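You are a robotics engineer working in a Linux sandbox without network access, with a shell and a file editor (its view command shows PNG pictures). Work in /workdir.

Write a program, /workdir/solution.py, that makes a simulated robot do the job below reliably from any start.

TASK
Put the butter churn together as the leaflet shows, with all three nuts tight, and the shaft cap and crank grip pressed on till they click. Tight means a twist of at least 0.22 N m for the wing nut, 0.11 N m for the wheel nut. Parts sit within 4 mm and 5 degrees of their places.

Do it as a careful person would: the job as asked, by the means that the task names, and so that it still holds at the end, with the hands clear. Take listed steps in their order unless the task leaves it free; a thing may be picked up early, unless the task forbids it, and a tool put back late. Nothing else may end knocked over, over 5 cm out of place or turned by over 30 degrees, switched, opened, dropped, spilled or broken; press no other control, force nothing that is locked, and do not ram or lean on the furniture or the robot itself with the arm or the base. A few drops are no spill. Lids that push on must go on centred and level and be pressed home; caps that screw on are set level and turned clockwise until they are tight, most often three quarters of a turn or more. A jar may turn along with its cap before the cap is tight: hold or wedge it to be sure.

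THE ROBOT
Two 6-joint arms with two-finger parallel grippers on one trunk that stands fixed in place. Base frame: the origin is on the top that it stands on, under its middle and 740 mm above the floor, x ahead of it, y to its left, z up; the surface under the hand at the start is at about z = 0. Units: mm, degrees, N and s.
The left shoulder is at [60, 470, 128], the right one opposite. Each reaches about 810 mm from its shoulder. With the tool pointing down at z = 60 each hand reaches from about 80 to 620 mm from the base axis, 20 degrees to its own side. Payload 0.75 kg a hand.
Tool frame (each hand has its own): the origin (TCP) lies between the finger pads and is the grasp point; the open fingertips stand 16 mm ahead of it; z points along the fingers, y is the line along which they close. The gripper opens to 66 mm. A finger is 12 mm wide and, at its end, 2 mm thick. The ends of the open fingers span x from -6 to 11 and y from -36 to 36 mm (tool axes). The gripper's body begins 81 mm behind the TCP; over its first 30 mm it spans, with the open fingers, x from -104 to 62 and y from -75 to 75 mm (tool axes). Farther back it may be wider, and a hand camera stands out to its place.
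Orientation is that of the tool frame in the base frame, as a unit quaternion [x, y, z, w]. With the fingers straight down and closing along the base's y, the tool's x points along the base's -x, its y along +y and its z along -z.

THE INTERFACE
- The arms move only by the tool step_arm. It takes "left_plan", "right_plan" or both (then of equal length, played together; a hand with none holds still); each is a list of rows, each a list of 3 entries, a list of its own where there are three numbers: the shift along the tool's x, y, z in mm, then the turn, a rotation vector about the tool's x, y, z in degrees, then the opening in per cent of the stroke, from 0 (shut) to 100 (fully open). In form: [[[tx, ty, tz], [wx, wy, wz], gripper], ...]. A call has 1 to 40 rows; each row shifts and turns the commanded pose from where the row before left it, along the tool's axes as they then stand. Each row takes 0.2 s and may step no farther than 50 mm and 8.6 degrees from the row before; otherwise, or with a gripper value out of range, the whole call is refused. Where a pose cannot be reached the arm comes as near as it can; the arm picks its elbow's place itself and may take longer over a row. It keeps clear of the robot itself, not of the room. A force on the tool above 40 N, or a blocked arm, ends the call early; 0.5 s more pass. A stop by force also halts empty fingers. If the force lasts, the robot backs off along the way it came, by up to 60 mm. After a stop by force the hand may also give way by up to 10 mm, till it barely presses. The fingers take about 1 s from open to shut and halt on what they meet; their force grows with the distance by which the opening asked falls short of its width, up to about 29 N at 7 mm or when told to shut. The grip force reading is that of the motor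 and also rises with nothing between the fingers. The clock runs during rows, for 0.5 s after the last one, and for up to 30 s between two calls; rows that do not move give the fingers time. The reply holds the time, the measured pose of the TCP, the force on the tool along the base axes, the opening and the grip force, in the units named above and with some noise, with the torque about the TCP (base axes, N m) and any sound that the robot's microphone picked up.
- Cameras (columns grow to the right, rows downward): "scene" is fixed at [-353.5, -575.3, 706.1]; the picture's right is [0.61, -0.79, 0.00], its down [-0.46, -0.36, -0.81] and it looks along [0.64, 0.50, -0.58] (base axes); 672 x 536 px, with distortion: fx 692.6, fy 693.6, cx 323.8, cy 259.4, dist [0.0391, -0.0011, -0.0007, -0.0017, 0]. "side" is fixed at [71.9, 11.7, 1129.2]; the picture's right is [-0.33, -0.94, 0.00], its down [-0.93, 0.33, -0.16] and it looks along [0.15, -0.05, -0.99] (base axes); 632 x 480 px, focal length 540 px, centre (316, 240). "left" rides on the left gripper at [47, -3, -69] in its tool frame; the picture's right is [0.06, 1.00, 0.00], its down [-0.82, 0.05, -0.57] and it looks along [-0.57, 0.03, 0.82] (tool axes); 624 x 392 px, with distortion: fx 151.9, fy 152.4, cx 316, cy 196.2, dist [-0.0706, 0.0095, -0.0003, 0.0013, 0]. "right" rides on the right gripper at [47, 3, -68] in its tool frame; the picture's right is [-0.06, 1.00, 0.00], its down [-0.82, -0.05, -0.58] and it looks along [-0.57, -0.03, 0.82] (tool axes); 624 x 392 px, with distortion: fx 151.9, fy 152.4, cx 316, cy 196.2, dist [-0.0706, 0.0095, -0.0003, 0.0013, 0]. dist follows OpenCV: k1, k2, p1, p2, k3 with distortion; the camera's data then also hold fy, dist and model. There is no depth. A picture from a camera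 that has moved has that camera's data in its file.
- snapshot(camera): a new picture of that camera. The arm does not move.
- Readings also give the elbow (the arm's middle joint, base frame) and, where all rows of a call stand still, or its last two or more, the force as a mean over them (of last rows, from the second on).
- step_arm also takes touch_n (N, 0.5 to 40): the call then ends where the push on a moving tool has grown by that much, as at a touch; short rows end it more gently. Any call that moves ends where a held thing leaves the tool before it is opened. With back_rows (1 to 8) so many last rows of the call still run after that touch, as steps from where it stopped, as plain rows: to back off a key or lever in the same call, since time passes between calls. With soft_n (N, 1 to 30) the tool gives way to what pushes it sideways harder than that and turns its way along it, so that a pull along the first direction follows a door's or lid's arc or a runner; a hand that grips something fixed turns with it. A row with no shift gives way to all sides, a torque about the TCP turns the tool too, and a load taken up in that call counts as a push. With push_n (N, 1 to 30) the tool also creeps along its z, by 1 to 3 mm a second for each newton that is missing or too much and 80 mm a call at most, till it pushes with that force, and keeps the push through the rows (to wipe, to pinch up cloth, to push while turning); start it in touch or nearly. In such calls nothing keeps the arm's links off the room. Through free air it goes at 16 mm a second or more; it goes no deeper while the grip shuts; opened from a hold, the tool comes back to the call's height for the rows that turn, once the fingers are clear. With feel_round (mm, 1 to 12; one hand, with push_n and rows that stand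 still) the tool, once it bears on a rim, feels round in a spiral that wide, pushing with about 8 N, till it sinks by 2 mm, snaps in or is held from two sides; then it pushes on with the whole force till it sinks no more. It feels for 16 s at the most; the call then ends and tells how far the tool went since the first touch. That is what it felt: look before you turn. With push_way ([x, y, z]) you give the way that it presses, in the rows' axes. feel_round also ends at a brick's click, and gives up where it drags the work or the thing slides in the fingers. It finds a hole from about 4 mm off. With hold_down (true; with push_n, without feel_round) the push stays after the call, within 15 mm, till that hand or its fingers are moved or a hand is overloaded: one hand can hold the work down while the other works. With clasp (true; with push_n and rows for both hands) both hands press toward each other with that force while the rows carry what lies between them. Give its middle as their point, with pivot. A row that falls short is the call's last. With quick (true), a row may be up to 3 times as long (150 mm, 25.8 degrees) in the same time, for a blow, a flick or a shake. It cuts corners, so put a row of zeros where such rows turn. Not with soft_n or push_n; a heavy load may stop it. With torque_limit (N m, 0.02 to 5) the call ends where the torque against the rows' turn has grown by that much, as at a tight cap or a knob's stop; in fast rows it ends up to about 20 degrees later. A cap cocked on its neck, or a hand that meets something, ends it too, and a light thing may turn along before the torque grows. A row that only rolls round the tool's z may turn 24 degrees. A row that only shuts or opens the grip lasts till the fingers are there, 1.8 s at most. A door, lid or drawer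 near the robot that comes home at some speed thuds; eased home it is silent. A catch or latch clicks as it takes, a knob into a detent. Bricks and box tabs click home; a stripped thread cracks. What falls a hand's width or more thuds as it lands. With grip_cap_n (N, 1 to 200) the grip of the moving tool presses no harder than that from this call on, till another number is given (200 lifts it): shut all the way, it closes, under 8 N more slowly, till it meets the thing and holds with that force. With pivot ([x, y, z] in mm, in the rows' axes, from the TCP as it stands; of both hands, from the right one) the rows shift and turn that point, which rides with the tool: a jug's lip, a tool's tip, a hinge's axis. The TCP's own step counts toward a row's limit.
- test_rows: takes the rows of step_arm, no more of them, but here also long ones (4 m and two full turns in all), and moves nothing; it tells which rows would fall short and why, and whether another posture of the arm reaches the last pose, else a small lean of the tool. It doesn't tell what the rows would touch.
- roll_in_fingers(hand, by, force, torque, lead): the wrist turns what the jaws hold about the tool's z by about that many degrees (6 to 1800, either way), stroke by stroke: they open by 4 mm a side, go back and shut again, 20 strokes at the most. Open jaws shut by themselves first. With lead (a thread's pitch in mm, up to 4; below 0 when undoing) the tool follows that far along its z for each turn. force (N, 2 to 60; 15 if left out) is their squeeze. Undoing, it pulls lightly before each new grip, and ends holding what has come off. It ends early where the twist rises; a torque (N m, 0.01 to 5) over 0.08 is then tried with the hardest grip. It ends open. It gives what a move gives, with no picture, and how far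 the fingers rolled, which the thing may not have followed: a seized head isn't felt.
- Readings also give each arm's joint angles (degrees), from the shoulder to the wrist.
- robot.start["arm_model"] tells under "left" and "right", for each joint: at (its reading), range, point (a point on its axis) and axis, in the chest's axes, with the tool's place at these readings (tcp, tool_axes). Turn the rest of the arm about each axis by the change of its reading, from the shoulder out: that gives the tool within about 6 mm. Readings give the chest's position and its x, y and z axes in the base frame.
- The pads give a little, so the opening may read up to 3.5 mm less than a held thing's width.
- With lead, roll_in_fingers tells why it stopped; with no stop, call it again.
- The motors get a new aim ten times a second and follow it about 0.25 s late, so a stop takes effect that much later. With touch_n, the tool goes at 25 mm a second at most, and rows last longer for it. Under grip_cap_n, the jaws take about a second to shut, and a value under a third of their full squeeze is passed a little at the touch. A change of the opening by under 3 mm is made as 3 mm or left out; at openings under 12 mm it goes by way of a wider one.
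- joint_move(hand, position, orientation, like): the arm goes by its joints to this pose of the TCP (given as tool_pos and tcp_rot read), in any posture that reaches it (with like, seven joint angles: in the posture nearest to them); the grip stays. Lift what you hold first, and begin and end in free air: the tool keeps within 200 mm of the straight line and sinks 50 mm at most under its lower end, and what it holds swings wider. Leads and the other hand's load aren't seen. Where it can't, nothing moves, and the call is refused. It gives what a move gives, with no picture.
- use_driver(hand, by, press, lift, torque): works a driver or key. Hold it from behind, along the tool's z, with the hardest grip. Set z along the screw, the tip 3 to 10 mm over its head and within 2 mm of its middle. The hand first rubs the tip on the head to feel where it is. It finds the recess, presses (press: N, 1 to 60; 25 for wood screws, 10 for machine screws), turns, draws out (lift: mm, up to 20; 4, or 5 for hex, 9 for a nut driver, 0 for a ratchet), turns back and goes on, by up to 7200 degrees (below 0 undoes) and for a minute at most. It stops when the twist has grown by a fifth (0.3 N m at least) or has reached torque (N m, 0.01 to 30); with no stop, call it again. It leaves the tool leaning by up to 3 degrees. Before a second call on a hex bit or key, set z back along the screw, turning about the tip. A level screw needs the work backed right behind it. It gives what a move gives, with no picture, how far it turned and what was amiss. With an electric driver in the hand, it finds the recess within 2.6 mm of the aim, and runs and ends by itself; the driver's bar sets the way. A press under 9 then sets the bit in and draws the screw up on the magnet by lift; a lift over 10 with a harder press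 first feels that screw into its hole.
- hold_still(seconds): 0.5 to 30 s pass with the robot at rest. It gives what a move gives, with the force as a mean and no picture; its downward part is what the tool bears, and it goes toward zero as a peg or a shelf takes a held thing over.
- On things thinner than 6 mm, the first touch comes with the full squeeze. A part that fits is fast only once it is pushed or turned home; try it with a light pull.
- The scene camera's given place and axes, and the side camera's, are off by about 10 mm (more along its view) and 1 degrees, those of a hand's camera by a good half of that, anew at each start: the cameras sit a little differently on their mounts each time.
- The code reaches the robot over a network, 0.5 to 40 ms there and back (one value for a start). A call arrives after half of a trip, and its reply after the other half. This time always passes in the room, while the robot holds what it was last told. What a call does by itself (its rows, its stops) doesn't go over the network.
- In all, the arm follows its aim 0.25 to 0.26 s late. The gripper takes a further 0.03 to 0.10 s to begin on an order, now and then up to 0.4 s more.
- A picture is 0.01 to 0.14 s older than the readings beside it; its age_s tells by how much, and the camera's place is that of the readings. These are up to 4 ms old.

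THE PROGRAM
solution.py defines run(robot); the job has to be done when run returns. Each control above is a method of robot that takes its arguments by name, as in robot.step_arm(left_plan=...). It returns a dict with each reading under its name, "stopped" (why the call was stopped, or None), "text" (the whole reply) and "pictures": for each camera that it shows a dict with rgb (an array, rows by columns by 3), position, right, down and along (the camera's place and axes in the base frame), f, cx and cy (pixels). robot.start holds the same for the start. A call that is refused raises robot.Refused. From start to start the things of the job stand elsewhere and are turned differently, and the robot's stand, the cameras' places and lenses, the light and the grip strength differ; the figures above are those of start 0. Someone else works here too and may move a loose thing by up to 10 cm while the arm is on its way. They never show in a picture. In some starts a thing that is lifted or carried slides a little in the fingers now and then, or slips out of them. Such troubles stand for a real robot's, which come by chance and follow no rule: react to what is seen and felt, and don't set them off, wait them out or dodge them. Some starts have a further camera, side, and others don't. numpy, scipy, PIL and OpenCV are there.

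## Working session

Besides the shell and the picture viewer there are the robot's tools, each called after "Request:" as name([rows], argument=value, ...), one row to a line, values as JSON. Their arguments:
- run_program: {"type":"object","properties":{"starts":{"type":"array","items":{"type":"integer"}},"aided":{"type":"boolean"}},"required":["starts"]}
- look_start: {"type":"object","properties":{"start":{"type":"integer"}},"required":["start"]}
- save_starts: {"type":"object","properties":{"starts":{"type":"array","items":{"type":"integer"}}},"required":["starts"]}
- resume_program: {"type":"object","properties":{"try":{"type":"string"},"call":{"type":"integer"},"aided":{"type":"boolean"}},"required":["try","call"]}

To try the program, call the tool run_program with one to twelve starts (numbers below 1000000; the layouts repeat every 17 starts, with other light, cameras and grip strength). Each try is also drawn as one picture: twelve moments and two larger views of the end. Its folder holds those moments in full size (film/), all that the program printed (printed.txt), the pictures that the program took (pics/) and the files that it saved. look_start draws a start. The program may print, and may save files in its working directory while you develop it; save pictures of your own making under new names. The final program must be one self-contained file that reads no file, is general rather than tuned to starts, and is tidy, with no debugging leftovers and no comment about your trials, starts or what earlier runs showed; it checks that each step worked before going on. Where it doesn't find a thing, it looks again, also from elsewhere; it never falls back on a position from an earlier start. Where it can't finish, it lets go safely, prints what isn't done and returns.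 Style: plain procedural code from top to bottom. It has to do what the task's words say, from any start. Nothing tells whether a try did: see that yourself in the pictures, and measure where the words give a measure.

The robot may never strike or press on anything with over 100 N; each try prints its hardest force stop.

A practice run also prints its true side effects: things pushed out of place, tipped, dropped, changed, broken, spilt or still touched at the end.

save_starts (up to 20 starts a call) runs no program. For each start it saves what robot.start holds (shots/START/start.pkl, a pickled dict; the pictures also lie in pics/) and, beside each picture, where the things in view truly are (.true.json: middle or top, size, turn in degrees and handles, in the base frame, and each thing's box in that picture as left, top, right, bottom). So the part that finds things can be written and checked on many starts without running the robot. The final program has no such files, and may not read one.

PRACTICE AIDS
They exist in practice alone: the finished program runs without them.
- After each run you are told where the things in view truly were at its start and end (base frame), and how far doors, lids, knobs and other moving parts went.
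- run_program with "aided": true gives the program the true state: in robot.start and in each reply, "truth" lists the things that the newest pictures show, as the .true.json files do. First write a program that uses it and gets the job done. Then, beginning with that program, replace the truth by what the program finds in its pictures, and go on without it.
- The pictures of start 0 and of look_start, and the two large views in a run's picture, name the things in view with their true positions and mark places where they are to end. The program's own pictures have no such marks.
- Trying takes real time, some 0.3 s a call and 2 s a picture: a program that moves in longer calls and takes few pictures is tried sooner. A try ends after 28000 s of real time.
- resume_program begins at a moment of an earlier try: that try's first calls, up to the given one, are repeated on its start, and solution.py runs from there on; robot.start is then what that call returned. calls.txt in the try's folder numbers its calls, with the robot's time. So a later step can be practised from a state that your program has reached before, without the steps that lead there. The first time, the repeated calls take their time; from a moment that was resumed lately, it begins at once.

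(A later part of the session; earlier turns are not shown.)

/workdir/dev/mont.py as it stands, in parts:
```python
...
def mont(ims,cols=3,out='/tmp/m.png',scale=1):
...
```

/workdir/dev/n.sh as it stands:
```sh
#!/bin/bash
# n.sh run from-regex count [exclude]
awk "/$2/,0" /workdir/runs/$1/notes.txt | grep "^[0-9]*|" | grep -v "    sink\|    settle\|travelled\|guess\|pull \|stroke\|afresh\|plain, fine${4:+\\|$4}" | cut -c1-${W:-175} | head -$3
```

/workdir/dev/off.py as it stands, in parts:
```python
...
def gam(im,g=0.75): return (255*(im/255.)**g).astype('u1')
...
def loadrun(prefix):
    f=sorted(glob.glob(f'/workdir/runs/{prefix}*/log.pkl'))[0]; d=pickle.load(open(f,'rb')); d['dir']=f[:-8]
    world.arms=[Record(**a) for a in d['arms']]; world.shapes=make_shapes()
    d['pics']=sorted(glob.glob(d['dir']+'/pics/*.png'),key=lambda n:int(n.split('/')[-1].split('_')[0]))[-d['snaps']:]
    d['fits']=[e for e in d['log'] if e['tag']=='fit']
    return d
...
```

```bash
cd /workdir; cat src/l_base.py src/m_steps.py; cat dev/log.py; cat dev/off.py dev/sf.py
```

```text
# ---------------------------------------------------------------- making room, and drawing the base within reach

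WORK_REACH = 465, 500, 515  # how far from a shoulder the hand can stand upright over the shaft, the axle and a stud
TRAIL = 110  # the base swings in behind the stud that it is drawn by, like a trailer of this length


def overreach(p, axes, arm):
    """By how much a base with this pose stands too far from an arm."""
    axle = p + AXLE * np.sign(axes[0, 1]) * axes[:, 1]
    stud = p + STUD * np.sign(axes[:, 0] @ (p - arm.shoulder)) * axes[:, 0]
    return (norm((np.array([p, axle, stud]) - arm.shoulder)[:, :2]) - WORK_REACH).max()


def drawn(p, axes, arm, length):
    """The poses (place, axes, stud) through which the base goes while its nearer stud is drawn toward a shoulder."""
    side = np.sign(axes[:, 0] @ (arm.shoulder - p))
    stud, poses = p + side * STUD * axes[:, 0], []
    way = polar(1, bearing(arm.shoulder - stud))
    for _ in range(int(length / 10)):
        axes = rot_z(10 / TRAIL * np.cross(side * axes[:, 0], way)[2] / DEG) @ axes
        stud = stud + 10 * way
        poses.append((stud - side * STUD * axes[:, 0], axes, stud))
    return poses


def in_the_way(base, poses):
    """The things that the base, or the hand on its stud, would come too near on this way, and by how much."""
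    others = [(part, footprint(part)) for part in world.parts if part.found and part is not base and part.name != "shaft"]
    others.append((None, np.vstack([TRUNK[TRUNK[:, 2] < 150], world.leaflet_balls[world.leaflet_balls[:, 2] < 60]]) * [1, 1, 0, 1]))
    near = []
    for part, balls in others:
        gaps = np.array([(box_gap((balls[:, :3] - p) @ axes, (-95, -65, -99), (95, 65, 99)) - balls[:, 3]).min()
                         for p, axes, _ in [(base.p, base.axes, None)] + poses])
        lack = (np.minimum(gaps[0] - 1, 10 + 0.5 * np.arange(len(gaps))) - gaps).max()
        if part and part.name == "holder":
            lack = max([lack] + [60 - norm(stud - part.p) for _, _, stud in poses])
        if lack > 0:
            near.append((part, lack))
    return near


def shaft_pitch(p):
    """How far the hand that takes the shaft must lean to bring it over this place."""
    arm = nearest_arm(named("shaft").p)
    out = bearing(p - arm.shoulder)
    return next((pitch for pitch in range(0, 45, 5) if within_reach(arm, at_height(p, 280), facing(out, pitch), 594)), 200)


def plan_drawing(base):
    """The arm that is to work on the churn, the next pull (arm, length), the base's way, and the parts in that way."""
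    plans = []
    for worker, helper in (world.arms, world.arms[::-1]):
        for first in (0, 30, 60, 90, 120):
            poses = drawn(base.p, base.axes, helper, first)
            p, axes = poses[-1][:2] if poses else (base.p, base.axes)
            if first or overreach(p, axes, worker) > 10:
                onward = drawn(p, axes, worker, 400)
                poses += onward[:1 + sum(overreach(*pose[:2], worker) > 0 for pose in onward)]
            near = in_the_way(base, poses)
            cost = sum(1 + 0.5 * lack if part is None or part.name == "holder" else 1.5 if part.name == "jar" else 1 for part, lack in near)
            cost += len(poses) / 15 + 0.7 * (first > 0) + shaft_pitch(poses[-1][0] if poses else p) / 14
            cost -= 0.5 * (worker is world.worker)
            plans.append((cost, len(plans), worker, (helper, first) if first else (worker, 10 * len(poses)), poses,
                          [part for part, _ in near if part and part.name != "holder"]))
    note('plans', [(plan[2].name, round(plan[0], 1), plan[3][1], len(plan[4]), [part.name for part in plan[5]]) for plan in sorted(plans)[:4]])
    return min(plans)[2:]


def pull_base(arm, base, length):
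    """Draws the base toward the arm's shoulder by its nearer stud."""
    stud = min((base.p + base.axes @ [side * STUD, 0, 85] for side in (1, -1)), key=lambda p: norm(p - arm.shoulder))
    out, balls = bearing(stud - arm.shoulder), things(but=base)
    poses = [(strain_of_pose(arm, stud - PAD * axes[:, 0], axes, 100, 30, balls, 5), pitch, turn, axes)
             for pitch in range(0, 45, 10) for turn in range(-90, 91, 30) for axes in [facing(out + turn, pitch)]]
    poses = [(cost + 0.5 * pitch + 0.1 * abs(turn), turn, pitch, axes) for cost, pitch, turn, axes in poses if cost is not None]
    if not poses:
        raise Trouble("the base cannot be taken hold of")
    axes = min(poses)[3]
    grip = stud - PAD * axes[:, 0]
    make_way(arm)
    set_fingers(arm, 30)
    travel(arm, grip + 100 * UP, axes)
    if refit(base, [look(arm)], 2) < 0.25:
        raise Trouble("the base is not where it was")
    settle(arm, grip + 90 * UP, axes, 1.5, tries=2)
    move_to(arm, grip)
    set_fingers(arm, 0)
    start, poses = arm.p, drawn(base.p, base.axes, arm, length + 40)
    for _ in range(length // 15 + 4 if arm.opening > 2 else 0):
        left = length - norm((arm.p - start)[:2])
        if left < 5 or shift(arm, polar(-min(left, 25), out) + (start[2] - arm.p[2]) * UP, step=5):
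            break
        note('pull', arm.p - start, arm.force)
    relax(arm)
    set_fingers(arm, 30)
    base.p, base.axes, _ = poses[np.clip(int(norm((arm.p - start)[:2]) / 10 - 0.5), 0, len(poses) - 1)]
    move_to(arm, arm.p + 95 * UP)
    views = look_round(arm, base.p + 30 * UP, 260, (60, 72), (0,))
    expected = base.p, bearing(base.axes[:, 0])
    base.found = refit(base, views, 9) > 0.3
    note('pulled', base.found, base.p - expected[0], bearing(base.axes[:, 0]) - expected[1], seen('base'))


def place_base():
    """Draws the base to where one arm can work on it from above, clearing its way first."""
    base = named("base")
    for _ in range(16):
        examine(base)
        world.worker, (arm, length), poses, blocking = plan_drawing(base)
        if not poses:
            return
        way = [np.array([np.r_[p + axes @ [x, 0, 0], 85] for p, axes, _ in poses for x in (-45, 45)] + [np.r_[poses[-1][0], 135]])]
        while blocking:
            cleared = next((part for part in blocking if clear_away(part, way)), None)
            if cleared is None:
                break
            blocking = [part for part in blocking if part is not cleared]
        pull_base(arm, base, length if length < 110 else 80)
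    raise Trouble("the base cannot be brought within reach")


def clear_round_churn():
    """Moves away the parts that no hand could get at once the churn stands."""
    base = named("base")
    stand_ins = [Record(**{**vars(named(name)), "p": base.p + z * UP, "axes": rot_z(lid_yaw()), "found": True})
                 for name, z in (("jar", 10), ("lid", 125))]
    stand_ins.append(Record(**{**vars(named("wheel")), "p": stand_ins[1].p + stand_ins[1].axes @ [0, AXLE, 26]}))
    for part in sorted(world.parts, key=lambda part: -norm(part.p - base.p)):
        if part.name in GRIPS and part.name not in ("jar", "shaft") and norm(part.p - base.p) < 220:
            others = [other for other in world.parts if other.name in ("base", "holder") or other is part]
            everything, world.parts = world.parts, others + stand_ins
            cramped = not can_be_taken(part)
            world.parts = everything
            if cramped:
                note('cramped', part.name)
                clear_away(part, [np.array([np.r_[base.p, 140]])])


# ---------------------------------------------------------------- the steps of the leaflet

ORDER = ("jar", "shaft", "paddle", "paddle", "seal", "lid", "wing nut", "wing nut", "cork", "pinion", "cap", "spacer",
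         "wheel", "wheel nut", "grip")
URGES = {"cap": 2, "grip": 2, "wheel": 3, "wing nut": 9, "wheel nut": 9}


def follow_shaft(views):
    """Brings the shaft's lean and turn up to date. The lid holds it upright; a paddle shows its turn best."""
    shaft, lid, paddle = named("shaft"), named("lid"), named("paddle")
    if lid.fitted:
        shaft.p, yaw = at_height(lid.p, shaft.p[2]), bearing(shaft.axes[:, 0])
        _, axes, support = fit(views, world.shapes["shaft's top"], shaft.p, rot_z(yaw), [0.6, 0.6, 0, 0, 0, 40])
        turn = wrap(bearing(axes[:, 0]) - yaw, 90) * (support > 0.25)
        shaft.axes = rot_z(yaw + (turn if abs(turn) > 14 else 0.4 * turn))
    else:
        shaft.p, shaft.axes, support = fit(views, shaft.shape, shaft.p, shaft.axes,
                                           [0.7, 0.7, 0, 0.7, 0.7, 2 if paddle.fitted else 30], neighbours(shaft))
    note('shaft', shaft.p - named("base").p, shaft.axes[:, 2], bearing(shaft.axes[:, 0]), '%.2f' % support, seen('shaft'))


def look_at_churn(part):
    """Looks at the churn round a part's place and brings the poses of all fitted parts up to date; gives the views."""
    base, shaft, lid, pinion, wheel = (named(name) for name in ("base", "shaft", "lid", "pinion", "wheel"))
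    arm = world.worker
    make_way(arm)
    if part.name == "jar":
        views = look_round(arm, base.p + 60 * UP, 200, (52, 65), (-45, 45))
    else:
        target = at_height((base.p + seat_of(part).p) / 2, 160 if lid.fitted else 130)
        views = look_round(arm, target, 105 if lid.fitted else 120, (32, 45), (-70, 0, 70))
    host = lid if lid.fitted else base
    p, axes = host.p, host.axes
    support = refit(host, views, 3)
    if support < 0.3:
        support = refit(host, views, 10)
    note('churn', host.name, len(views), host.p - p, rot_vector(host.axes @ axes.T)[2], '%.2f' % support)
    if support < 0.25:
        host.p, host.axes = p, axes
        if not named("jar").fitted:
            place_base()
        raise Trouble("the churn is not where it was")
    for other in world.parts:
        if other.fitted and other is not host:
            other.p, other.axes = host.p + host.axes @ axes.T @ (other.p - p), host.axes @ axes.T @ other.axes
    if shaft.fitted and norm((pinion.p - base.p)[:2]) > 30:
        follow_shaft(views)
    if pinion.fitted and not wheel.fitted:
        _, pinion.axes, support = fit(views, pinion.shape, pinion.p, pinion.axes, [0.7, 0.7, 0, 0, 0, 14], neighbours(pinion))
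        note('pinion', bearing(pinion.axes[:, 0]), '%.2f' % support, seen('pinion'))
    if wheel.fitted and norm((named("grip").p - base.p)[:2]) > 90:
        _, wheel.axes, support = fit(views, wheel.shape, wheel.p, wheel.axes, [0.7, 0.7, 0, 0, 0, 5], neighbours(wheel))
        find_pin(wheel, views)
        note('wheel', bearing(wheel.axes[:, 0]), '%.2f' % support, seen('wheel'))
    return views


def is_seated(part):
    """Looks at a part that was let go on the churn; tells whether it sits in its place, and keeps its pose if not."""
    let_go_at = part.p[2]
    views = look_at_churn(part)
    seat = seat_of(part)
    shape = world.shapes["wheel nut from afar"] if part.name == "wheel nut" else part.shape
    yaw, above = bearing(part.axes[:, 0]), max(let_go_at - seat.p[2], 6)
    turn = {"lid": 2, "wheel": 6, "paddle": 14, "pinion": 14, "shaft": 30, "wing nut": 45}.get(part.name, 0)
    others = neighbours(Record(p=seat.p, stands_for=part))
    home = fit(views, shape, seat.p, rot_z(yaw), [1.5, 1.5, 0.7, 1, 1, turn], others)
    high = fit(views, shape, seat.p + (above / 2 + 2) * UP, rot_z(yaw), [2, 2, above / 3, 4, 4, turn], others)
    part.p, part.axes, support = high if high[2] > home[2] + 0.04 else home
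    off, tilt = part.p - seat.p, np.arccos(min(part.axes[2, 2], 1)) / DEG
    note('seated?', part.name, 'home', home[0] - seat.p, '%.2f' % home[2], 'high', high[0] - seat.p, '%.2f' % high[2], 'tilt %.1f' % tilt, seen(part.name))
    part.found = is_seen(part, support)
    if not part.found:
        part.p, part.dropped = at_height(seat.p, let_go_at), True
        return False
    seated = norm(off[:2]) < 3.5 and off[2] < 2.2 and tilt < 4
    if seated:
        part.p = at_height(part.p, seat.p[2])
    if seated and part.name != "shaft":
        part.axes = rot_z(bearing(part.axes[:, 0]))
    if seated and part.name == "paddle":
        shaft = named("shaft")
        shaft.axes = rot_z(wrap(bearing(part.axes[:, 0]) - bearing(shaft.axes[:, 0]), 90)) @ shaft.axes
    return seated


def tighten(nut, arm=None):
    arm, world.churn_seen = arm or reach_for_nut(nut), False
    tight = screw(arm, nut, 360 * (nut.p[2] - nut.floor + 3) / THREADS[nut.name][0])
    leave_nut(arm, nut)
    if not tight:
        raise Trouble("the %s does not become tight" % nut.name)


def screw_on(arm, nut, seat):
    """Screws a nut down that is held on its thread. The first wing nut stops short, so that it does not lever the lid up."""
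    nut.p, nut.axes, nut.floor = at_height(nut.p, min(nut.p[2], seat.p[2] + 7)), rot_z(bearing(nut.axes[:, 0])), seat.p[2]
    arm = arm or reach_for_nut(nut)
    arm.held = None
    if nut.name == "wing nut" and nut.slot == 0:
        screw(arm, nut, 360 * max(nut.p[2] - nut.floor - 0.4, 0.5) / THREADS[nut.name][0])
        leave_nut(arm, nut)
    else:
        tighten(nut, arm)


def is_started(part, seat):
    """Whether a part is on its stud, axle or shaft, or in its hole, already."""
    return part.found and upright(part) and norm((part.p - seat.p)[:2]) < 4 and seat.p[2] - 3 < part.p[2] < seat.mouth[2] + 1


def fit_part(part):
    """One try at a step of the leaflet. A part that is half way on is urged on a few times, and then taken off again."""
    if not world.churn_seen:
        look_at_churn(part)
    world.churn_seen = False
    seat, arm = seat_of(part), None
    if not part.found and norm((part.p - seat.p)[:2]) < 15:
        is_seated(part)
    if not is_started(part, seat):
        arm, part.urged, part.clicks = fetch(part, seat), 0, world.clicks
        put_on(arm, part, seat)
        if part.name not in NUTS:
            let_go(arm)
    elif part.urged < URGES.get(part.name, 1):
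        part.urged += 1
    else:
        fetch(part, seat)
        raise Trouble("the %s has to be put on anew" % part.name)
    if part.name in NUTS:
        screw_on(arm, part, seat)
    elif part.name in ("cork", "cap", "grip"):
        part.p, part.axes = at_height(part.p, max(part.p[2], seat.p[2])), np.eye(3)
        if part.name == "cork" or world.clicks == part.clicks:
            press(part, 24 if arm else 36)
    elif part.name == "wheel" and not arm:
        rock_wheel(part)
    if not is_seated(part):
        raise Trouble("the %s does not sit in its place" % part.name)
    if part.name in ("cap", "grip") and world.clicks == part.clicks:
        raise Trouble("the %s has not clicked" % part.name)
    part.fitted = world.churn_seen = True


def empty_hands():
    """Sets down what a hand still holds, and lifts fingers that have shut on nothing."""
    for arm in world.arms:
        if arm.held:
            put_back(arm)
        elif arm.grip == 0:
            follow(arm, raised(arm, arm.q, arm.p[2] + 40), 10)
            arm.grip = 20


def keep_trying(action, *arguments):
    """Does a step, and starts it again from where things are when something goes amiss."""
    lost = 0
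    for world.setbacks in range(12):
< truncated lines 299-324 >
... job as a list of what is to be done: its name, the function and its arguments."""
    todo = [("finding the parts", survey), ("placing the base", prepare)]
    for n, name in enumerate(ORDER):
        part = named(name, ORDER[:n].count(name))
        todo.append(("the " + name, fit_part, part))
        if name == "wing nut" and part.slot == 1:
            todo.append(("tightening the first wing nut", tighten, named(name)))
    return todo
import pickle,time as _time,zlib,base64,traceback
LOG=[]; CALLS=[0]; SNAPS=[0]; T0=_time.time()
np.set_printoptions(precision=2,suppress=True,linewidth=200)
class Spy:
    def __init__(s,r): s.r=r; s.start=r.start; s.Refused=r.Refused
    def __getattr__(s,n):
        f=getattr(s.r,n)
        def g(**k):
            CALLS[0]+=1; SNAPS[0]+=n=='snapshot'; return f(**k)
        return g
def keep(tag,**k):
    k['tag']=tag; k['call']=CALLS[0]; k['reply']={a:b for a,b in world.reply.items() if a!='pictures'}; LOG.append(k)
def packview(v):
    d={a:(b.name if a=='arm' else b) for a,b in vars(v).items() if a in('arm','q','matrix','dist','opening')}
    d['snap']=getattr(v,'snap',None); d['errors']=v.arm.errors.copy(); return d
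def keepview(tag,v,**k): keep(tag,view=packview(v),errors=v.arm.errors.copy(),**k)
def dump(): pickle.dump(dict(log=LOG,snaps=SNAPS[0],arms=[{k:v for k,v in vars(a).items() if k!='held'} for a in world.arms]),open('log.pkl','wb'))
def checkpoint(tag):
    shapes=[(p,p.shape) for p in world.parts]
    for p in world.parts: p.shape=None
    d={k:v for k,v in vars(world).items() if k not in('robot','shapes','views')}; d['reply']={a:b for a,b in world.reply.items() if a!='pictures'}
    pickle.dump((CALLS[0],d),open('cp_%s.pkl'%tag,'wb'))
    for p,s in shapes: p.shape=s
    note('[cp %s call %d clock %.0f real %.0f]'%(tag,CALLS[0],world.reply['clock'],_time.time()-T0))
def restore(robot):
    CALLS[0],d=pickle.loads(zlib.decompress(base64.b64decode(STATE))); vars(world).update(d); world.robot=Spy(robot)
    world.shapes=make_shapes(); world.views=[]
    for p in world.parts: p.shape=world.shapes[p.name]
NAMES={'churn base':'base','churn jar':'jar','churn shaft':'shaft','churn paddle':'paddle','seal ring':'seal','churn lid':'lid','small pinion':'pinion','spacer bush':'spacer','crank wheel':'wheel','cork stopper':'cork','wing nut':'wing nut','shaft cap':'cap','wheel nut':'wheel nut','crank grip':'grip'}
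def truth(name=None):
    out=[]
    for c in ('side',):
        try: out+=[t for t in world.robot.snapshot(camera=c).get('truth') or [] if t not in out]
        except Exception: pass
    return [(NAMES.get(t['name']),t['centre'],t['yaw'],t['tilt'],t['foot_top_z']) for t in out if name is None or NAMES.get(t['name'])==name]
def truth_parts():
    world.shapes=make_shapes(); world.parts=[]
    for t in world.robot.start['truth']:
        if t['name'] not in NAMES: continue
        n=NAMES[t['name']]; c=np.array(t['centre'],float); A=rot_z(t['yaw']); p=at_height(c,4 if n=='shaft' else 0)
        if n=='wing nut': A=A@rot_x(90); p=c-A@[0,0,10]
        if n=='grip': A=A@rot_z(180)@rot_y(86); p=c-A@[0,0,24]
        if n=='lid': p=p-A@[0,3.5,0]
        world.parts.append(Record(name=n,found=True,p=p,axes=A,shape=world.shapes[n]))
        if n=='shaft': world.parts.append(Record(name='holder',found=True,p=at_height(p,0),axes=np.eye(3),shape=world.shapes['holder']))
    x0=[p for p in world.parts if p.name=='shaft'][0].p[0]+110
    world.leaflet_balls=np.vstack([rod((x0+0.5*z+10,-220,z),(x0+0.5*z+10,280,z),20) for z in range(0,301,25)])
def P(name,k=0): return [p for p in world.parts if p.name==name][k]
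def dev_calibrate():
    L,R=world.arms; rng=np.random.default_rng(0); V=[]
    park=lambda a:travel(a,at_height(a.shoulder+polar(250,0),260),facing(0))
    for a in world.arms: reset_aim(a)
    park(R)
    for a in world.arms:
        s=1 if a is L else -1
        for k in range(16):
            for _ in range(200):
                az=-s*rng.uniform(-5,75); p=at_height(a.shoulder+polar(rng.uniform(260,520),az),rng.uniform(130,260))
                ax=rot_z(az)@rot_x(rng.uniform(-20,20)*(k%3==0))@rot_z(-az)@facing(az*.5+rng.uniform(-90,90),rng.uniform(-15,15)*(k%2))
                if within_reach(a,p,ax) and clearance(a,joints_for(a,p,ax),obstacles(a))>35: break
            travel(a,p,ax); v=look(a); find_table(v); V.append(v); keepview('cal',v,aim=a.aim)
        park(a)
    print(calibrate(V,((16,1),(10,2),(4,4))),L.errors,R.errors)

_look=look
TRUTH={}
def look(arm):
    r=world.robot.snapshot(camera=arm.name); v=make_view(arm,r["pictures"][arm.name]); v.snap=SNAPS[0]
    new={}
    for t in r.get('truth') or []: new.setdefault(NAMES.get(t['name']),[]).append(t)
    for k,ts in new.items(): TRUTH[k]=(SNAPS[0],ts)
    return v
def seen(name):
    if name not in TRUTH: return '<no truth>'
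    n,ts=TRUTH[name]; out=[]; b=TRUTH.get('base',(0,[None]))[1][0]
    for t in ts:
        c=np.array(t['centre'],float); rel=b and name!='base' and t['foot_top_z'][0]>8
        if rel: c=(c-b['centre'])@rot_z(b['yaw'])
        out.append('%s(%.0f,%.0f) z%s y%s t%s'%('rel' if rel else 'at',c[0],c[1],t['foot_top_z'][0],t['yaw'],t['tilt']))
    return '<%s%s>'%('; '.join(out),'' if n==SNAPS[0] else ' old%d'%(SNAPS[0]-n))
_find_parts=find_parts
def find_parts(views,wanted):
    for v in views: keepview('find',v)
    return _find_parts(views,wanted)
_fit=fit
def fit(views,shape,p,axes,spread,others=(),pivot=None,basis=np.eye(3),search=True):
    r=_fit(views,shape,p,axes,spread,others,pivot,basis,search)
    LOG.append(dict(tag='fit',call=CALLS[0],name=[k for k,s in world.shapes.items() if s is shape][0],views=[packview(v) for v in views],p0=p,axes0=axes,spread=spread,pivot=pivot,basis=basis,others=[(o.name,o.p,o.axes) for o in others],out=r))
    if VERBOSE: print('   fit#%d %s n%d'%(sum(e['tag']=='fit' for e in LOG)-1,LOG[-1]['name'],len(views)),r[0],'d',r[0]-p,rot_vector(r[1]@axes.T),'s %.2f'%r[2])
    return r
VERBOSE=False
NOTES=open('notes.txt','w')
def note(*a): print('%d|%d'%(CALLS[0],SNAPS[0]),*[round(float(x),2) if isinstance(x,(float,np.floating)) else x for x in a],file=NOTES,flush=True)
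def M(arm): return np.array(world.reply[arm.name+'_moment'])
def heard(): return [l for l in world.reply['text'].split('\n') if any(w in l.lower() for w in('sound','hear','click','crack','microph'))]
_restore=restore
def restore(robot):
    _restore(robot)
    vars(world).setdefault('dice',np.random.default_rng(0)); vars(world).setdefault('setbacks',0)
    for a in world.arms: vars(a).setdefault('rows',np.inf)
    if not hasattr(world.arms[0],'level'):
        for a in world.arms: a.settled=(np.zeros(6),np.zeros(6))
    for p in world.parts:
        for k,v in dict(urged=0,clicks=0,dropped=False).items(): vars(p).setdefault(k,v)
_take_readings=take_readings
def take_readings(reply):
    _take_readings(reply)
    for l in reply['text'].split('\n'):
        if l.startswith('heard'): note('HEARD',l)
"offline loader: exec the src files into this namespace"
import glob,pickle,sys,time,json
sys.path.insert(0,'/workdir/dev')
from mont import mont
for _f in sorted(glob.glob('/workdir/src/[a-y]_*.py')): exec(compile(open(_f).read(),_f,'exec'))
np.set_printoptions(precision=2,suppress=True,linewidth=200)
def start(s): return pickle.load(open(f'/workdir/shots/{s}/start.pkl','rb'))
def boot(s): set_up(Record(start=start(s)))
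def armof(h): return world.arms[HANDS.index(h)]
def load(path):
    d=pickle.load(open(f'/workdir/runs/{path}/log.pkl','rb')); set_up(Record(start=d['start']))
    for e in d['log']:
        if 'view' in e:
            v=Record(**e['view']); v.arm=armof(v.arm); v.arm.errors=e['errors']; place_camera(v); e['v']=v
    return d
def virt(v,c,half=30,n=300,up=UP):
    "virtual pinhole view looking at c; +-half mm at c"
    d=np.array(c,float)-v.eye; d/=norm(d)
    if abs(d@up)>0.97: up=-v.frame[:,1]*-1
    r=np.cross(d,up); r/=norm(r); dn=np.cross(d,r)
    g=np.linspace(-half,half,n); P=c+g[None,:,None]*r+g[:,None,None]*dn
    uv=project(v,P).astype('f4'); im=cv2.remap(v.rgb,uv,None,cv2.INTER_CUBIC)
    def to(X):
        X=np.array(X,float)-v.eye; t=norm(np.array(c)-v.eye)/(X@d)
        return np.stack([(X@r*t+half)/(2*half)*(n-1),(X@dn*t+half)/(2*half)*(n-1)],-1)
    return im,to
def gam(im,g=0.75): return (255*(im/255.)**g).astype('u1')
def overlay(v,items,c,half,n=300,g=0.75):
    im,to=virt(v,c,half,n); im=gam(im,g).copy()
    for shape,p,axes in items:
        P,W=seen_edges(v,shape,p,axes)
        for u in to(P@axes.T+p):
            if 0<=u[0]<n-1 and 0<=u[1]<n-1: im[int(u[1]+.5),int(u[0]+.5)]=(0,255,255); im[int(u[1]+.5)-1,int(u[0]+.5)]=(0,0,255)
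    return im
NAMES={'churn base':'base','churn jar':'jar','churn shaft':'shaft','churn paddle':'paddle','seal ring':'seal','churn lid':'lid','small pinion':'pinion','spacer bush':'spacer','crank wheel':'wheel','cork stopper':'cork','wing nut':'wing nut','shaft cap':'cap','wheel nut':'wheel nut','crank grip':'grip'}

import cv2 as _cv
def loadrun(prefix):
    f=sorted(glob.glob(f'/workdir/runs/{prefix}*/log.pkl'))[0]; d=pickle.load(open(f,'rb')); d['dir']=f[:-8]
    world.arms=[Record(**a) for a in d['arms']]; world.shapes=make_shapes()
    d['pics']=sorted(glob.glob(d['dir']+'/pics/*.png'),key=lambda n:int(n.split('/')[-1].split('_')[0]))[-d['snaps']:]
    d['fits']=[e for e in d['log'] if e['tag']=='fit']
    return d
def unpack(d,v):
    v=Record(**v); v.arm=armof(v.arm); place_camera(v,v.errors); f=d['pics'][v.snap-1]; assert v.arm.name in f,f
    v.rgb=_cv.imread(f)[...,::-1].copy(); return v
def showfit(d,k,half=None,n=330,maxv=4,at=None):
    e=d['fits'][k]; s=world.shapes[e['name']]; p,A,sc=e['out']; c=p+A@np.array(at if at is not None else [0,0,(s.height-10)/2],float)
    if at is None and len(s.edges): c=p+A@((s.edges[:,:3].max(0)+s.edges[:,:3].min(0))/2)
    out=[]
    for v in e['views'][:maxv]:
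        im=overlay(unpack(d,v),[(s,p,A)],c,half or 1.3*max(s.radius,np.ptp(s.edges[:,2])/2),n); _cv.putText(im,'%d %s %.2f'%(k,e['name'],sc),(3,12),0,.45,(255,255,0)); out.append(im)
    return out
def runviews(prefix,tags=None):
    d=loadrun(prefix); out=[]
    for e in d['log']:
        if 'view' in e and (tags is None or e['tag'] in tags):
            v=unpack(d,e['view']); v.tag=e['tag']; out.append(v)
    return d,out

QUIET=[False]
def note(*a):
    if not QUIET[0]: print('  ',*a)
def seen(n): return ''
def cp(prefix,tag):
    "load a checkpoint into world"
    f=glob.glob(f'/workdir/runs/{prefix}*/cp_{tag}.pkl')[0]; n,d=pickle.load(open(f,'rb')); vars(world).update(d); world.shapes=make_shapes()
    for p in world.parts: p.shape=world.shapes[p.name]
    vars(world).setdefault('dice',np.random.default_rng(0)); vars(world).setdefault('setbacks',0)
    for p in world.parts: vars(p).setdefault('dropped',False)
"sf.py run name [call_from call_to] [maxv] : show fits"
exec(open('/workdir/dev/off.py').read())
import sys
d=loadrun(sys.argv[1]); name=sys.argv[2]; a=int(sys.argv[3]) if len(sys.argv)>3 else 0; b=int(sys.argv[4]) if len(sys.argv)>4 else 9999
maxv=int(sys.argv[5]) if len(sys.argv)>5 else 1
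half=float(sys.argv[6]) if len(sys.argv)>6 else None
ims=[]
for k,e in enumerate(d['fits']):
    if e['name']==name and a<=e['call']<=b and max(e['spread'][3:])<=10:
        print(k,e['call'],len(e['views']),e['p0'],'->',e['out'][0],e['out'][1][:,2],'%.2f'%e['out'][2])
        ims+=showfit(d,k,half,maxv=maxv)
mont(ims[:12],4)
```

```bash
cd /workdir; sed -n '150,193p' src/m_steps.py; cat dev/mont.py; nproc; free -g | head -2
```

```text
        if arm.held:
            put_back(arm)
        elif arm.grip == 0:
            follow(arm, raised(arm, arm.q, arm.p[2] + 40), 10)
            arm.grip = 20


def keep_trying(action, *arguments):
    """Does a step, and starts it again from where things are when something goes amiss."""
    lost = 0
    for world.setbacks in range(12):
        try:
            empty_hands()
            return action(*arguments)
        except Trouble as trouble:
            note('TROUBLE', trouble)
            lost += isinstance(trouble, Missing)
            if world.setbacks == 11 or lost == 2:
                raise
            print("Trying again:", trouble)


def make_parts():
    world.shapes, world.worker, world.churn_seen = make_shapes(), None, False
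    world.parts = [Record(name=name, slot=slot, shape=world.shapes[name], p=np.zeros(3), axes=np.eye(3), found=False,
                          fitted=False, dropped=False, looked_at=[], urged=0, clicks=0, in_holder=name == "shaft")
                   for name in list(COLOURS) + ["shaft"] for slot in range(max(ORDER.count(name), 1))]


def prepare():
    place_base()
    clear_round_churn()
    named("base").fitted = True


def steps():
    """The job as a list of what is to be done: its name, the function and its arguments."""
    todo = [("finding the parts", survey), ("placing the base", prepare)]
    for n, name in enumerate(ORDER):
        part = named(name, ORDER[:n].count(name))
        todo.append(("the " + name, fit_part, part))
        if name == "wing nut" and part.slot == 1:
            todo.append(("tightening the first wing nut", tighten, named(name)))
    return todo
import sys,cv2,numpy as np
def mont(ims,cols=3,out='/tmp/m.png',scale=1):
    ims=[cv2.resize(i,None,fx=scale,fy=scale,interpolation=cv2.INTER_CUBIC if scale>1 else cv2.INTER_AREA) if scale!=1 else i for i in ims]
    h=max(i.shape[0] for i in ims); w=max(i.shape[1] for i in ims)
    W=np.zeros((h*((len(ims)+cols-1)//cols),w*min(cols,len(ims)),3),np.uint8)
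    for k,i in enumerate(ims):
        if i.ndim==2: i=np.dstack([i]*3)
        W[h*(k//cols):h*(k//cols)+i.shape[0],w*(k%cols):w*(k%cols)+i.shape[1]]=i
    cv2.imwrite(out,W[...,::-1])
2
               total        used        free      shared  buff/cache   available
Mem:               3           0           3           0           0           3
```

```bash
cd /workdir; W=200 dev/n.sh 044_start44 "===== 9" 60; ls runs/044_start44 | head -40
```

```text
732|173 ===== 9 the wing nut clock 1224 cpu 65
736|175 closely [0.67] 0.67
736|175 examine wing nut 2 [387.69 114.73   7.79] [0.98 0.17 0.  ] 100.06 0.67 <rel(72,1) z140.0 y173.0 t0; at(396,113) z0.0 y100.0 t90>
736|175 shift wing nut left 39 7 [387.69 114.73   7.79] -> [340.   300.     0.65] [-0.07  0.05  1.  ]
739|176 hover wing nut left 39 0.61
744|177 at grasp [-0.58  0.62  0.38] 0.60
745|177 shut 34.8 36
746|178 hold wing nut [0.41 0.07 0.03] [0.06 0.02 0.59] 0.58
748|179 in place wing nut 0.39 149 <rel(72,1) z140.0 y173.0 t0; rel(-12,112) z21.0 y99.0 t91>
748|179   near, far 104.84 107.24
748|179 hold wing nut [ 0.03  0.09 -0.08] [ 0.16  0.26 -0.49] 0.58
748|179 stayed? 7.04 104.84
750|180 in place wing nut 0.48 139 <rel(72,1) z140.0 y173.0 t0; rel(-199,80) z30.0 y-120.0 t5>
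750|180   near, far 103.45 101.82
750|180 hold wing nut [ 0.3   0.12 -0.09] [ 0.13  0.38 -0.24] 0.58
759|180 set down [-0.83 -1.13 -0.83] [ 2.  -0.7 12.9]
763|181 rests [338.67 299.27   0.  ] 0.55 <rel(72,1) z140.0 y173.0 t0; at(338,296) z0.0 y-120.0 t0>
768|183 closely [0.63] 0.63
768|183 examine wing nut 2 [337.9  299.01   0.  ] [0. 0. 1.] -118.75 0.63 <rel(72,1) z140.0 y173.0 t0; at(338,296) z0.0 y-120.0 t0>
771|184 hover wing nut left 0 0.64
778|185 at grasp [-0.44  0.47  0.09] 0.61
779|185 shut 14.8 15.6
780|186 hold wing nut [0.28 0.23 0.04] [-0.11 -0.   -0.07] 0.54
782|187 in place wing nut 0.84 94 <rel(72,1) z140.0 y173.0 t0; rel(-201,78) z28.0 y-120.0 t1>
786|188 in place wing nut 0.78 94 <rel(72,1) z140.0 y173.0 t0; rel(-73,-1) z160.0 y94.0 t0>
787|188 gauge [-0.1  -0.29  0.  ] miss [-0.36  0.16 -0.16] <rel(72,1) z140.0 y173.0 t0; rel(-73,-1) z160.0 y94.0 t0>
799|188 entered [ 0.49 -0.15 -5.12] [ 0.5  2.2 15.8]
799|188 down [ 0.49 -0.15  6.88] [ 0.5  2.2 15.8]
823|191 TROUBLE the wing nut is not on its thread
830|194 churn lid 3 [18.87 -4.72  0.  ] -7.54 0.59
830|194 shaft [-0.45  0.82 17.  ] [0. 0. 1.] -24.39 0.29 <rel(0,0) z17.0 y-116.0 t0>
834|196 closely [0.07] 0.07
834|196 examine wing nut 2 [278.6  164.78 144.84] [0. 0. 1.] 17.68 0.07 <rel(72,-0) z140.0 y166.0 t0; rel(-72,0) z145.0 y174.0 t0>
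978|264 TROUBLE the wing nut is not to be found
986|267 churn lid 3 [-0.12 -0.12  0.  ] 0.02 0.63
986|267 shaft [-0.45  0.82 17.  ] [0. 0. 1.] -25.16 0.50 <rel(0,0) z17.0 y-116.0 t0>
1130|335 TROUBLE the wing nut is not to be found
1130|335 Traceback (most recent call last):
calls.txt
cp_s1.pkl
cp_s2.pkl
cp_s3.pkl
cp_s4.pkl
cp_s5.pkl
cp_s6.pkl
cp_s7.pkl
cp_s8.pkl
cp_s9.pkl
film
film.png
log.pkl
notes.txt
pics
printed.txt
solution.py
```

```bash
cd /workdir; awk -F'|' '$1>=786 && $1<=831' runs/044_start44/notes.txt | grep "^[0-9]*|" | cut -c1-200; echo; grep -n "afresh\|stroke\|TROUBLE\|churn" runs/044_start49/notes.txt | awk -F'[:|]' '{print}' | cut -c1-200 | sed -n 1,80p
```

```text
786|188 in place wing nut 0.78 94 <rel(72,1) z140.0 y173.0 t0; rel(-73,-1) z160.0 y94.0 t0>
787|188     settle [-0.36  0.16 -0.16] [ 0.04 -0.09  0.14 -0.12 -0.1  -0.08]
787|188 gauge [-0.1  -0.29  0.  ] miss [-0.36  0.16 -0.16] <rel(72,1) z140.0 y173.0 t0; rel(-73,-1) z160.0 y94.0 t0>
788|188     sink 5.0 -2.31 [275.69 166.43 168.58] [ 2.1 -1.1  2.5]
789|188     sink 3.53 -1.26 [276.98 166.11 166.09] [ 2.8 -0.7  5.6]
790|188     sink 1.04 -0.22 [276.98 166.11 166.09] [ 1.3 -0.2  6.6]
791|188     sink 1.04 0.82 [276.98 166.11 166.09] [ 2.  -0.6  9.1]
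792|188     sink 1.04 1.86 [276.98 166.11 166.09] [ 2.6 -0.3 11.5]
793|188     sink 1.04 2.8 [276.98 166.1  165.99] [ 2.4 -0.5 11.4]
794|188     sink 0.94 3.75 [276.97 166.1  165.99] [ 2.3  0.1 12.3]
795|188     sink 0.94 4.68 [276.97 166.2  165.99] [ 2.7 -0.4 13.3]
796|188     sink 0.94 5.62 [276.97 166.2  165.99] [ 2.4  0.2 13. ]
797|188     sink 0.94 6.56 [276.97 166.2  165.99] [ 1.4 -0.7 14.7]
798|188     sink 0.94 7.39 [276.96 166.2  165.88] [ 0.6  0.8 16.6]
799|188     sink 0.83 8.21 [276.96 166.2  165.88] [ 0.5  2.2 15.8]
799|188 entered [ 0.49 -0.15 -5.12] [ 0.5  2.2 15.8]
799|188 down [ 0.49 -0.15  6.88] [ 0.5  2.2 15.8]
801|188 stroke 298 False 0.13
809|189 afresh 1.7 -53.7 [ 6.11  0.86 22.42] 0.58 [277.64 161.31 144.84] <rel(72,-0) z140.0 y173.0 t0; rel(-72,0) z145.0 y179.0 t0>
815|190 afresh 0.0 -63.1 [ 2.58  0.61 20.63] 0.25 [277.56 163.65 144.84] <rel(72,-0) z140.0 y166.0 t0; rel(-72,0) z145.0 y172.0 t0>
819|191 afresh 0.0 -70.8 [ 2.69 -1.17 20.93] 0.15 [277.08 162.75 144.84] <rel(72,-0) z140.0 y166.0 t0; rel(-72,0) z145.0 y169.0 t0>
823|191 TROUBLE the wing nut is not on its thread
830|194 churn lid 3 [18.87 -4.72  0.  ] -7.54 0.59
830|194 shaft [-0.45  0.82 17.  ] [0. 0. 1.] -24.39 0.29 <rel(0,0) z17.0 y-116.0 t0>

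48:110|47 churn base 2 [0.32 0.53 0.  ] -0.41 0.65
52:118|50 TROUBLE the jar is not where it was
53:122|52 churn base 2 [0.12 0.1  0.  ] -0.11 0.65
95:183|69 churn base 2 [0.12 0.2  0.  ] -0.18 0.53
134:231|79 churn base 3 [-0.48 -0.34  0.  ] 0.39 0.49
185:290|89 churn base 3 [ 0.03 -0.15  0.  ] 0.16 0.49
232:344|99 churn base 3 [-0.02  0.05  0.  ] -0.11 0.49
267:382|109 churn base 3 [ 0.06 -0.1   0.  ] 0.56 0.50
288:403|115 TROUBLE the lid has slipped out of the fingers
289:412|118 churn base 3 [0.44 0.32 0.  ] -0.74 0.49
343:488|135 churn base 3 [-0.26  0.12  0.  ] 0.33 0.40
387:545|150 TROUBLE the wing nut has slid in the fingers
402:567|156 churn lid 3 [ 0.74 -0.82  0.  ] 0.39 0.63
435:603|163 stroke 299 False 0.13
436:610|164 afresh 14.8 -52.2 [ 3.69  0.71 20.65] 0.49 [154.17  78.18 144.81] <at(539,-238) z0.0 y-147.0 t90; rel(71,-0) z145.0 y156.0 t0>
437:611|164 stroke 500 False 0.14
438:618|165 afresh 14.8 -29.6 [ 3.42  0.47 21.31] 0.63 [152.77  77.51 144.08] <at(539,-238) z0.0 y-147.0 t90; rel(72,-0) z145.0 y-46.0 t0>
439:619|165 stroke 679 False 0.16
440:627|166 afresh 14.8 -30.9 [ 4.8   1.19 20.68] 0.58 [153.22  77.46 143.45] <at(539,-238) z0.0 y-147.0 t90; rel(72,-0) z144.0 y135.0 t0>
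441:628|166 stroke 859 False 0.14
442:634|167 afresh 14.8 -30.7 [ 3.16  0.79 19.88] 0.58 [153.02  76.56 142.8 ] <at(539,-238) z0.0 y-147.0 t90; rel(71,1) z143.0 y-45.0 t0>
443:635|167 stroke 1038 False 0.14
444:642|168 afresh 14.8 -30.6 [ 3.39  0.65 19.44] 0.60 [153.07  76.48 142.15] <at(539,-238) z0.0 y-147.0 t90; rel(71,1) z143.0 y135.0 t0>
445:643|168 stroke 1218 False 0.1
446:649|169 afresh 14.8 -31.3 [ 3.33  1.16 20.71] 0.62 [153.15  76.62 141.51] <at(539,-238) z0.0 y-147.0 t90; rel(71,1) z142.0 y-45.0 t0>
447:650|169 stroke 1398 False 0.17
448:658|170 afresh 14.8 -30.3 [ 1.4   1.02 19.48] 0.59 [153.19  76.5  140.86] <at(539,-238) z0.0 y-147.0 t90; rel(71,-0) z142.0 y135.0 t0>
449:659|170 stroke 1577 False 0.1
450:664|171 afresh 14.8 -30.3 [ 4.03  0.98 22.11] 0.57 [153.08  76.43 140.21] <at(539,-238) z0.0 y-147.0 t90; rel(71,-0) z141.0 y-44.0 t0>
451:665|171 stroke 1756 False 0.14
452:670|172 afresh 14.8 -31.7 [ 3.6   0.61 22.09] 0.56 [152.71  76.25 139.55] <at(539,-238) z0.0 y-147.0 t90; rel(71,-0) z140.0 y137.0 t0>
453:671|172 stroke 1859 False 0.18
454:681|175 churn lid 3 [-0.11  0.3   0.  ] -0.02 0.63
512:748|190 stroke 298 False 0.2
513:756|191 afresh 0.0 -6.4 [ 1.81 18.78 16.68] 0.22 [294.12 108.96 144.96] <rel(-72,18) z150.0 y123.0 t12; rel(71,15) z146.0 y31.0 t12>
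514:763|192 afresh 0.0 1.8 [ 4.52  0.58 22.49] 0.19 [296.13 110.24 144.96] <rel(-72,14) z150.0 y145.0 t10; rel(72,14) z145.0 y31.0 t10>
515:770|193 afresh 0.0 18.0 [ 2.18 -0.03 21.72] 0.20 [300.04 112.58 144.96] <rel(-72,0) z146.0 y142.0 t0; rel(71,0) z140.0 y23.0 t0>
516:774|193 TROUBLE the wing nut is not on its thread
517:781|196 churn lid 3 [  7.53 -17.25   0.  ] -10.68 0.60
539:948|274 TROUBLE the wing nut is not to be found
540:956|277 churn lid 3 [-0.13  0.06  0.  ] 0.13 0.58
550:1100|345 TROUBLE the wing nut is not to be found
```

```bash
cd /workdir; sed -n '795,812p' runs/044_start44/calls.txt | cut -c1-260; echo; sed -n '744,758p' runs/044_start49/calls.txt | cut -c1-260; awk -F'|' '$1>=730 && $1<=757' runs/044_start49/notes.txt | grep "^[0-9]*|" | cut -c1-200
python3 - <<'P'
exec(open('/workdir/dev/off.py').read())
ims=[]
for r,ks in (('044_start44',(188,189,190)),('044_start49',(190,191,192))):
    d=loadrun(r)
    for k in ks: ims.append(gam(cv2.imread(d['pics'][k-1])[...,::-1]))
mont(ims,3,scale=0.8)
P
```

```text
795 1325.6 s step_arm
796 1326.4 s step_arm
797 1327.1 s step_arm
798 1327.8 s step_arm
799 1328.5 s step_arm
800 1341.0 s step_arm
801 1342.3 s step_arm
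802 1344.1 s step_arm
803 1350.0 s step_arm
804 1350.0 s snapshot
805 1352.7 s step_arm
806 1353.8 s step_arm
807 1354.9 s step_arm
808 1355.8 s step_arm
809 1357.3 s step_arm
810 1358.8 s step_arm
811 1358.8 s snapshot
812 1360.3 s step_arm

744 1404.6 s step_arm
745 1405.5 s step_arm
746 1406.2 s step_arm
747 1419.1 s step_arm
748 1420.4 s step_arm
749 1421.7 s step_arm
750 1427.6 s step_arm
751 1427.6 s snapshot
752 1429.5 s step_arm
753 1430.6 s step_arm
754 1431.7 s step_arm
755 1432.6 s step_arm
756 1434.1 s step_arm
757 1435.6 s step_arm
758 1435.6 s snapshot
730|187 at grasp [-1.27 -0.04  0.21] 0.66
731|187 shut 14.8 15.6
732|188 hold wing nut [-0.39  0.74 -0.02] [ 0.05 -0.01  0.04] 0.66
734|189 in place wing nut 0.60 121 <rel(-142,87) z22.0 y-141.0 t1; rel(71,-0) z140.0 y34.0 t0>
737|189     settle [-1.61 -0.97 -1.66] [-0.19  0.05  0.25 -0.13 -0.25 -0.2 ]
738|189     settle [-0.69 -0.58  0.33] [-0.05  0.13 -0.24 -0.15  0.28 -0.08]
739|190 in place wing nut 0.34 121 <rel(-74,1) z160.0 y94.0 t0; rel(71,-0) z140.0 y34.0 t0>
739|190   near, far 121.57 127.31
739|190 hold wing nut [-0.17 -0.06  0.32] [ 0.25 -0.65 -0.16] 0.62
740|190     settle [ 0.83  0.85 -0.19] [ 0.16 -0.17  0.28 -0.01 -0.28  0.35]
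741|190     settle [-0.08  0.23  1.41] [ 0.01 -0.21  0.03 -0.01  0.    0.19]
741|190 gauge [-0.53 -0.14  0.  ] miss [-0.08  0.23  1.41] <rel(-74,1) z160.0 y94.0 t0; rel(71,-0) z140.0 y34.0 t0>
742|190     sink 5.0 -0.2 [293.83 114.23 172.68] [ 1.  -0.4  2.7]
743|190     sink 5.0 0.76 [294.01 113.86 168.64] [-0.6  1.7  4.8]
744|190     sink 3.17 3.93 [294.   113.76 168.64] [1.6 0.2 9.7]
745|190     sink 3.17 6.76 [294.29 113.44 168.3 ] [ 1.2 -0.7 13.1]
746|190     sink 2.24 8.64 [294.36 112.95 167.94] [ 1.5 -0.8 14.4]
746|190 entered [ 0.2  -2.09 -3.49] [ 1.5 -0.8 14.4]
746|190 down [ 0.2  -2.09  8.51] [ 1.5 -0.8 14.4]
748|190 stroke 298 False 0.2
756|191 afresh 0.0 -6.4 [ 1.81 18.78 16.68] 0.22 [294.12 108.96 144.96] <rel(-72,18) z150.0 y123.0 t12; rel(71,15) z146.0 y31.0 t12>
```

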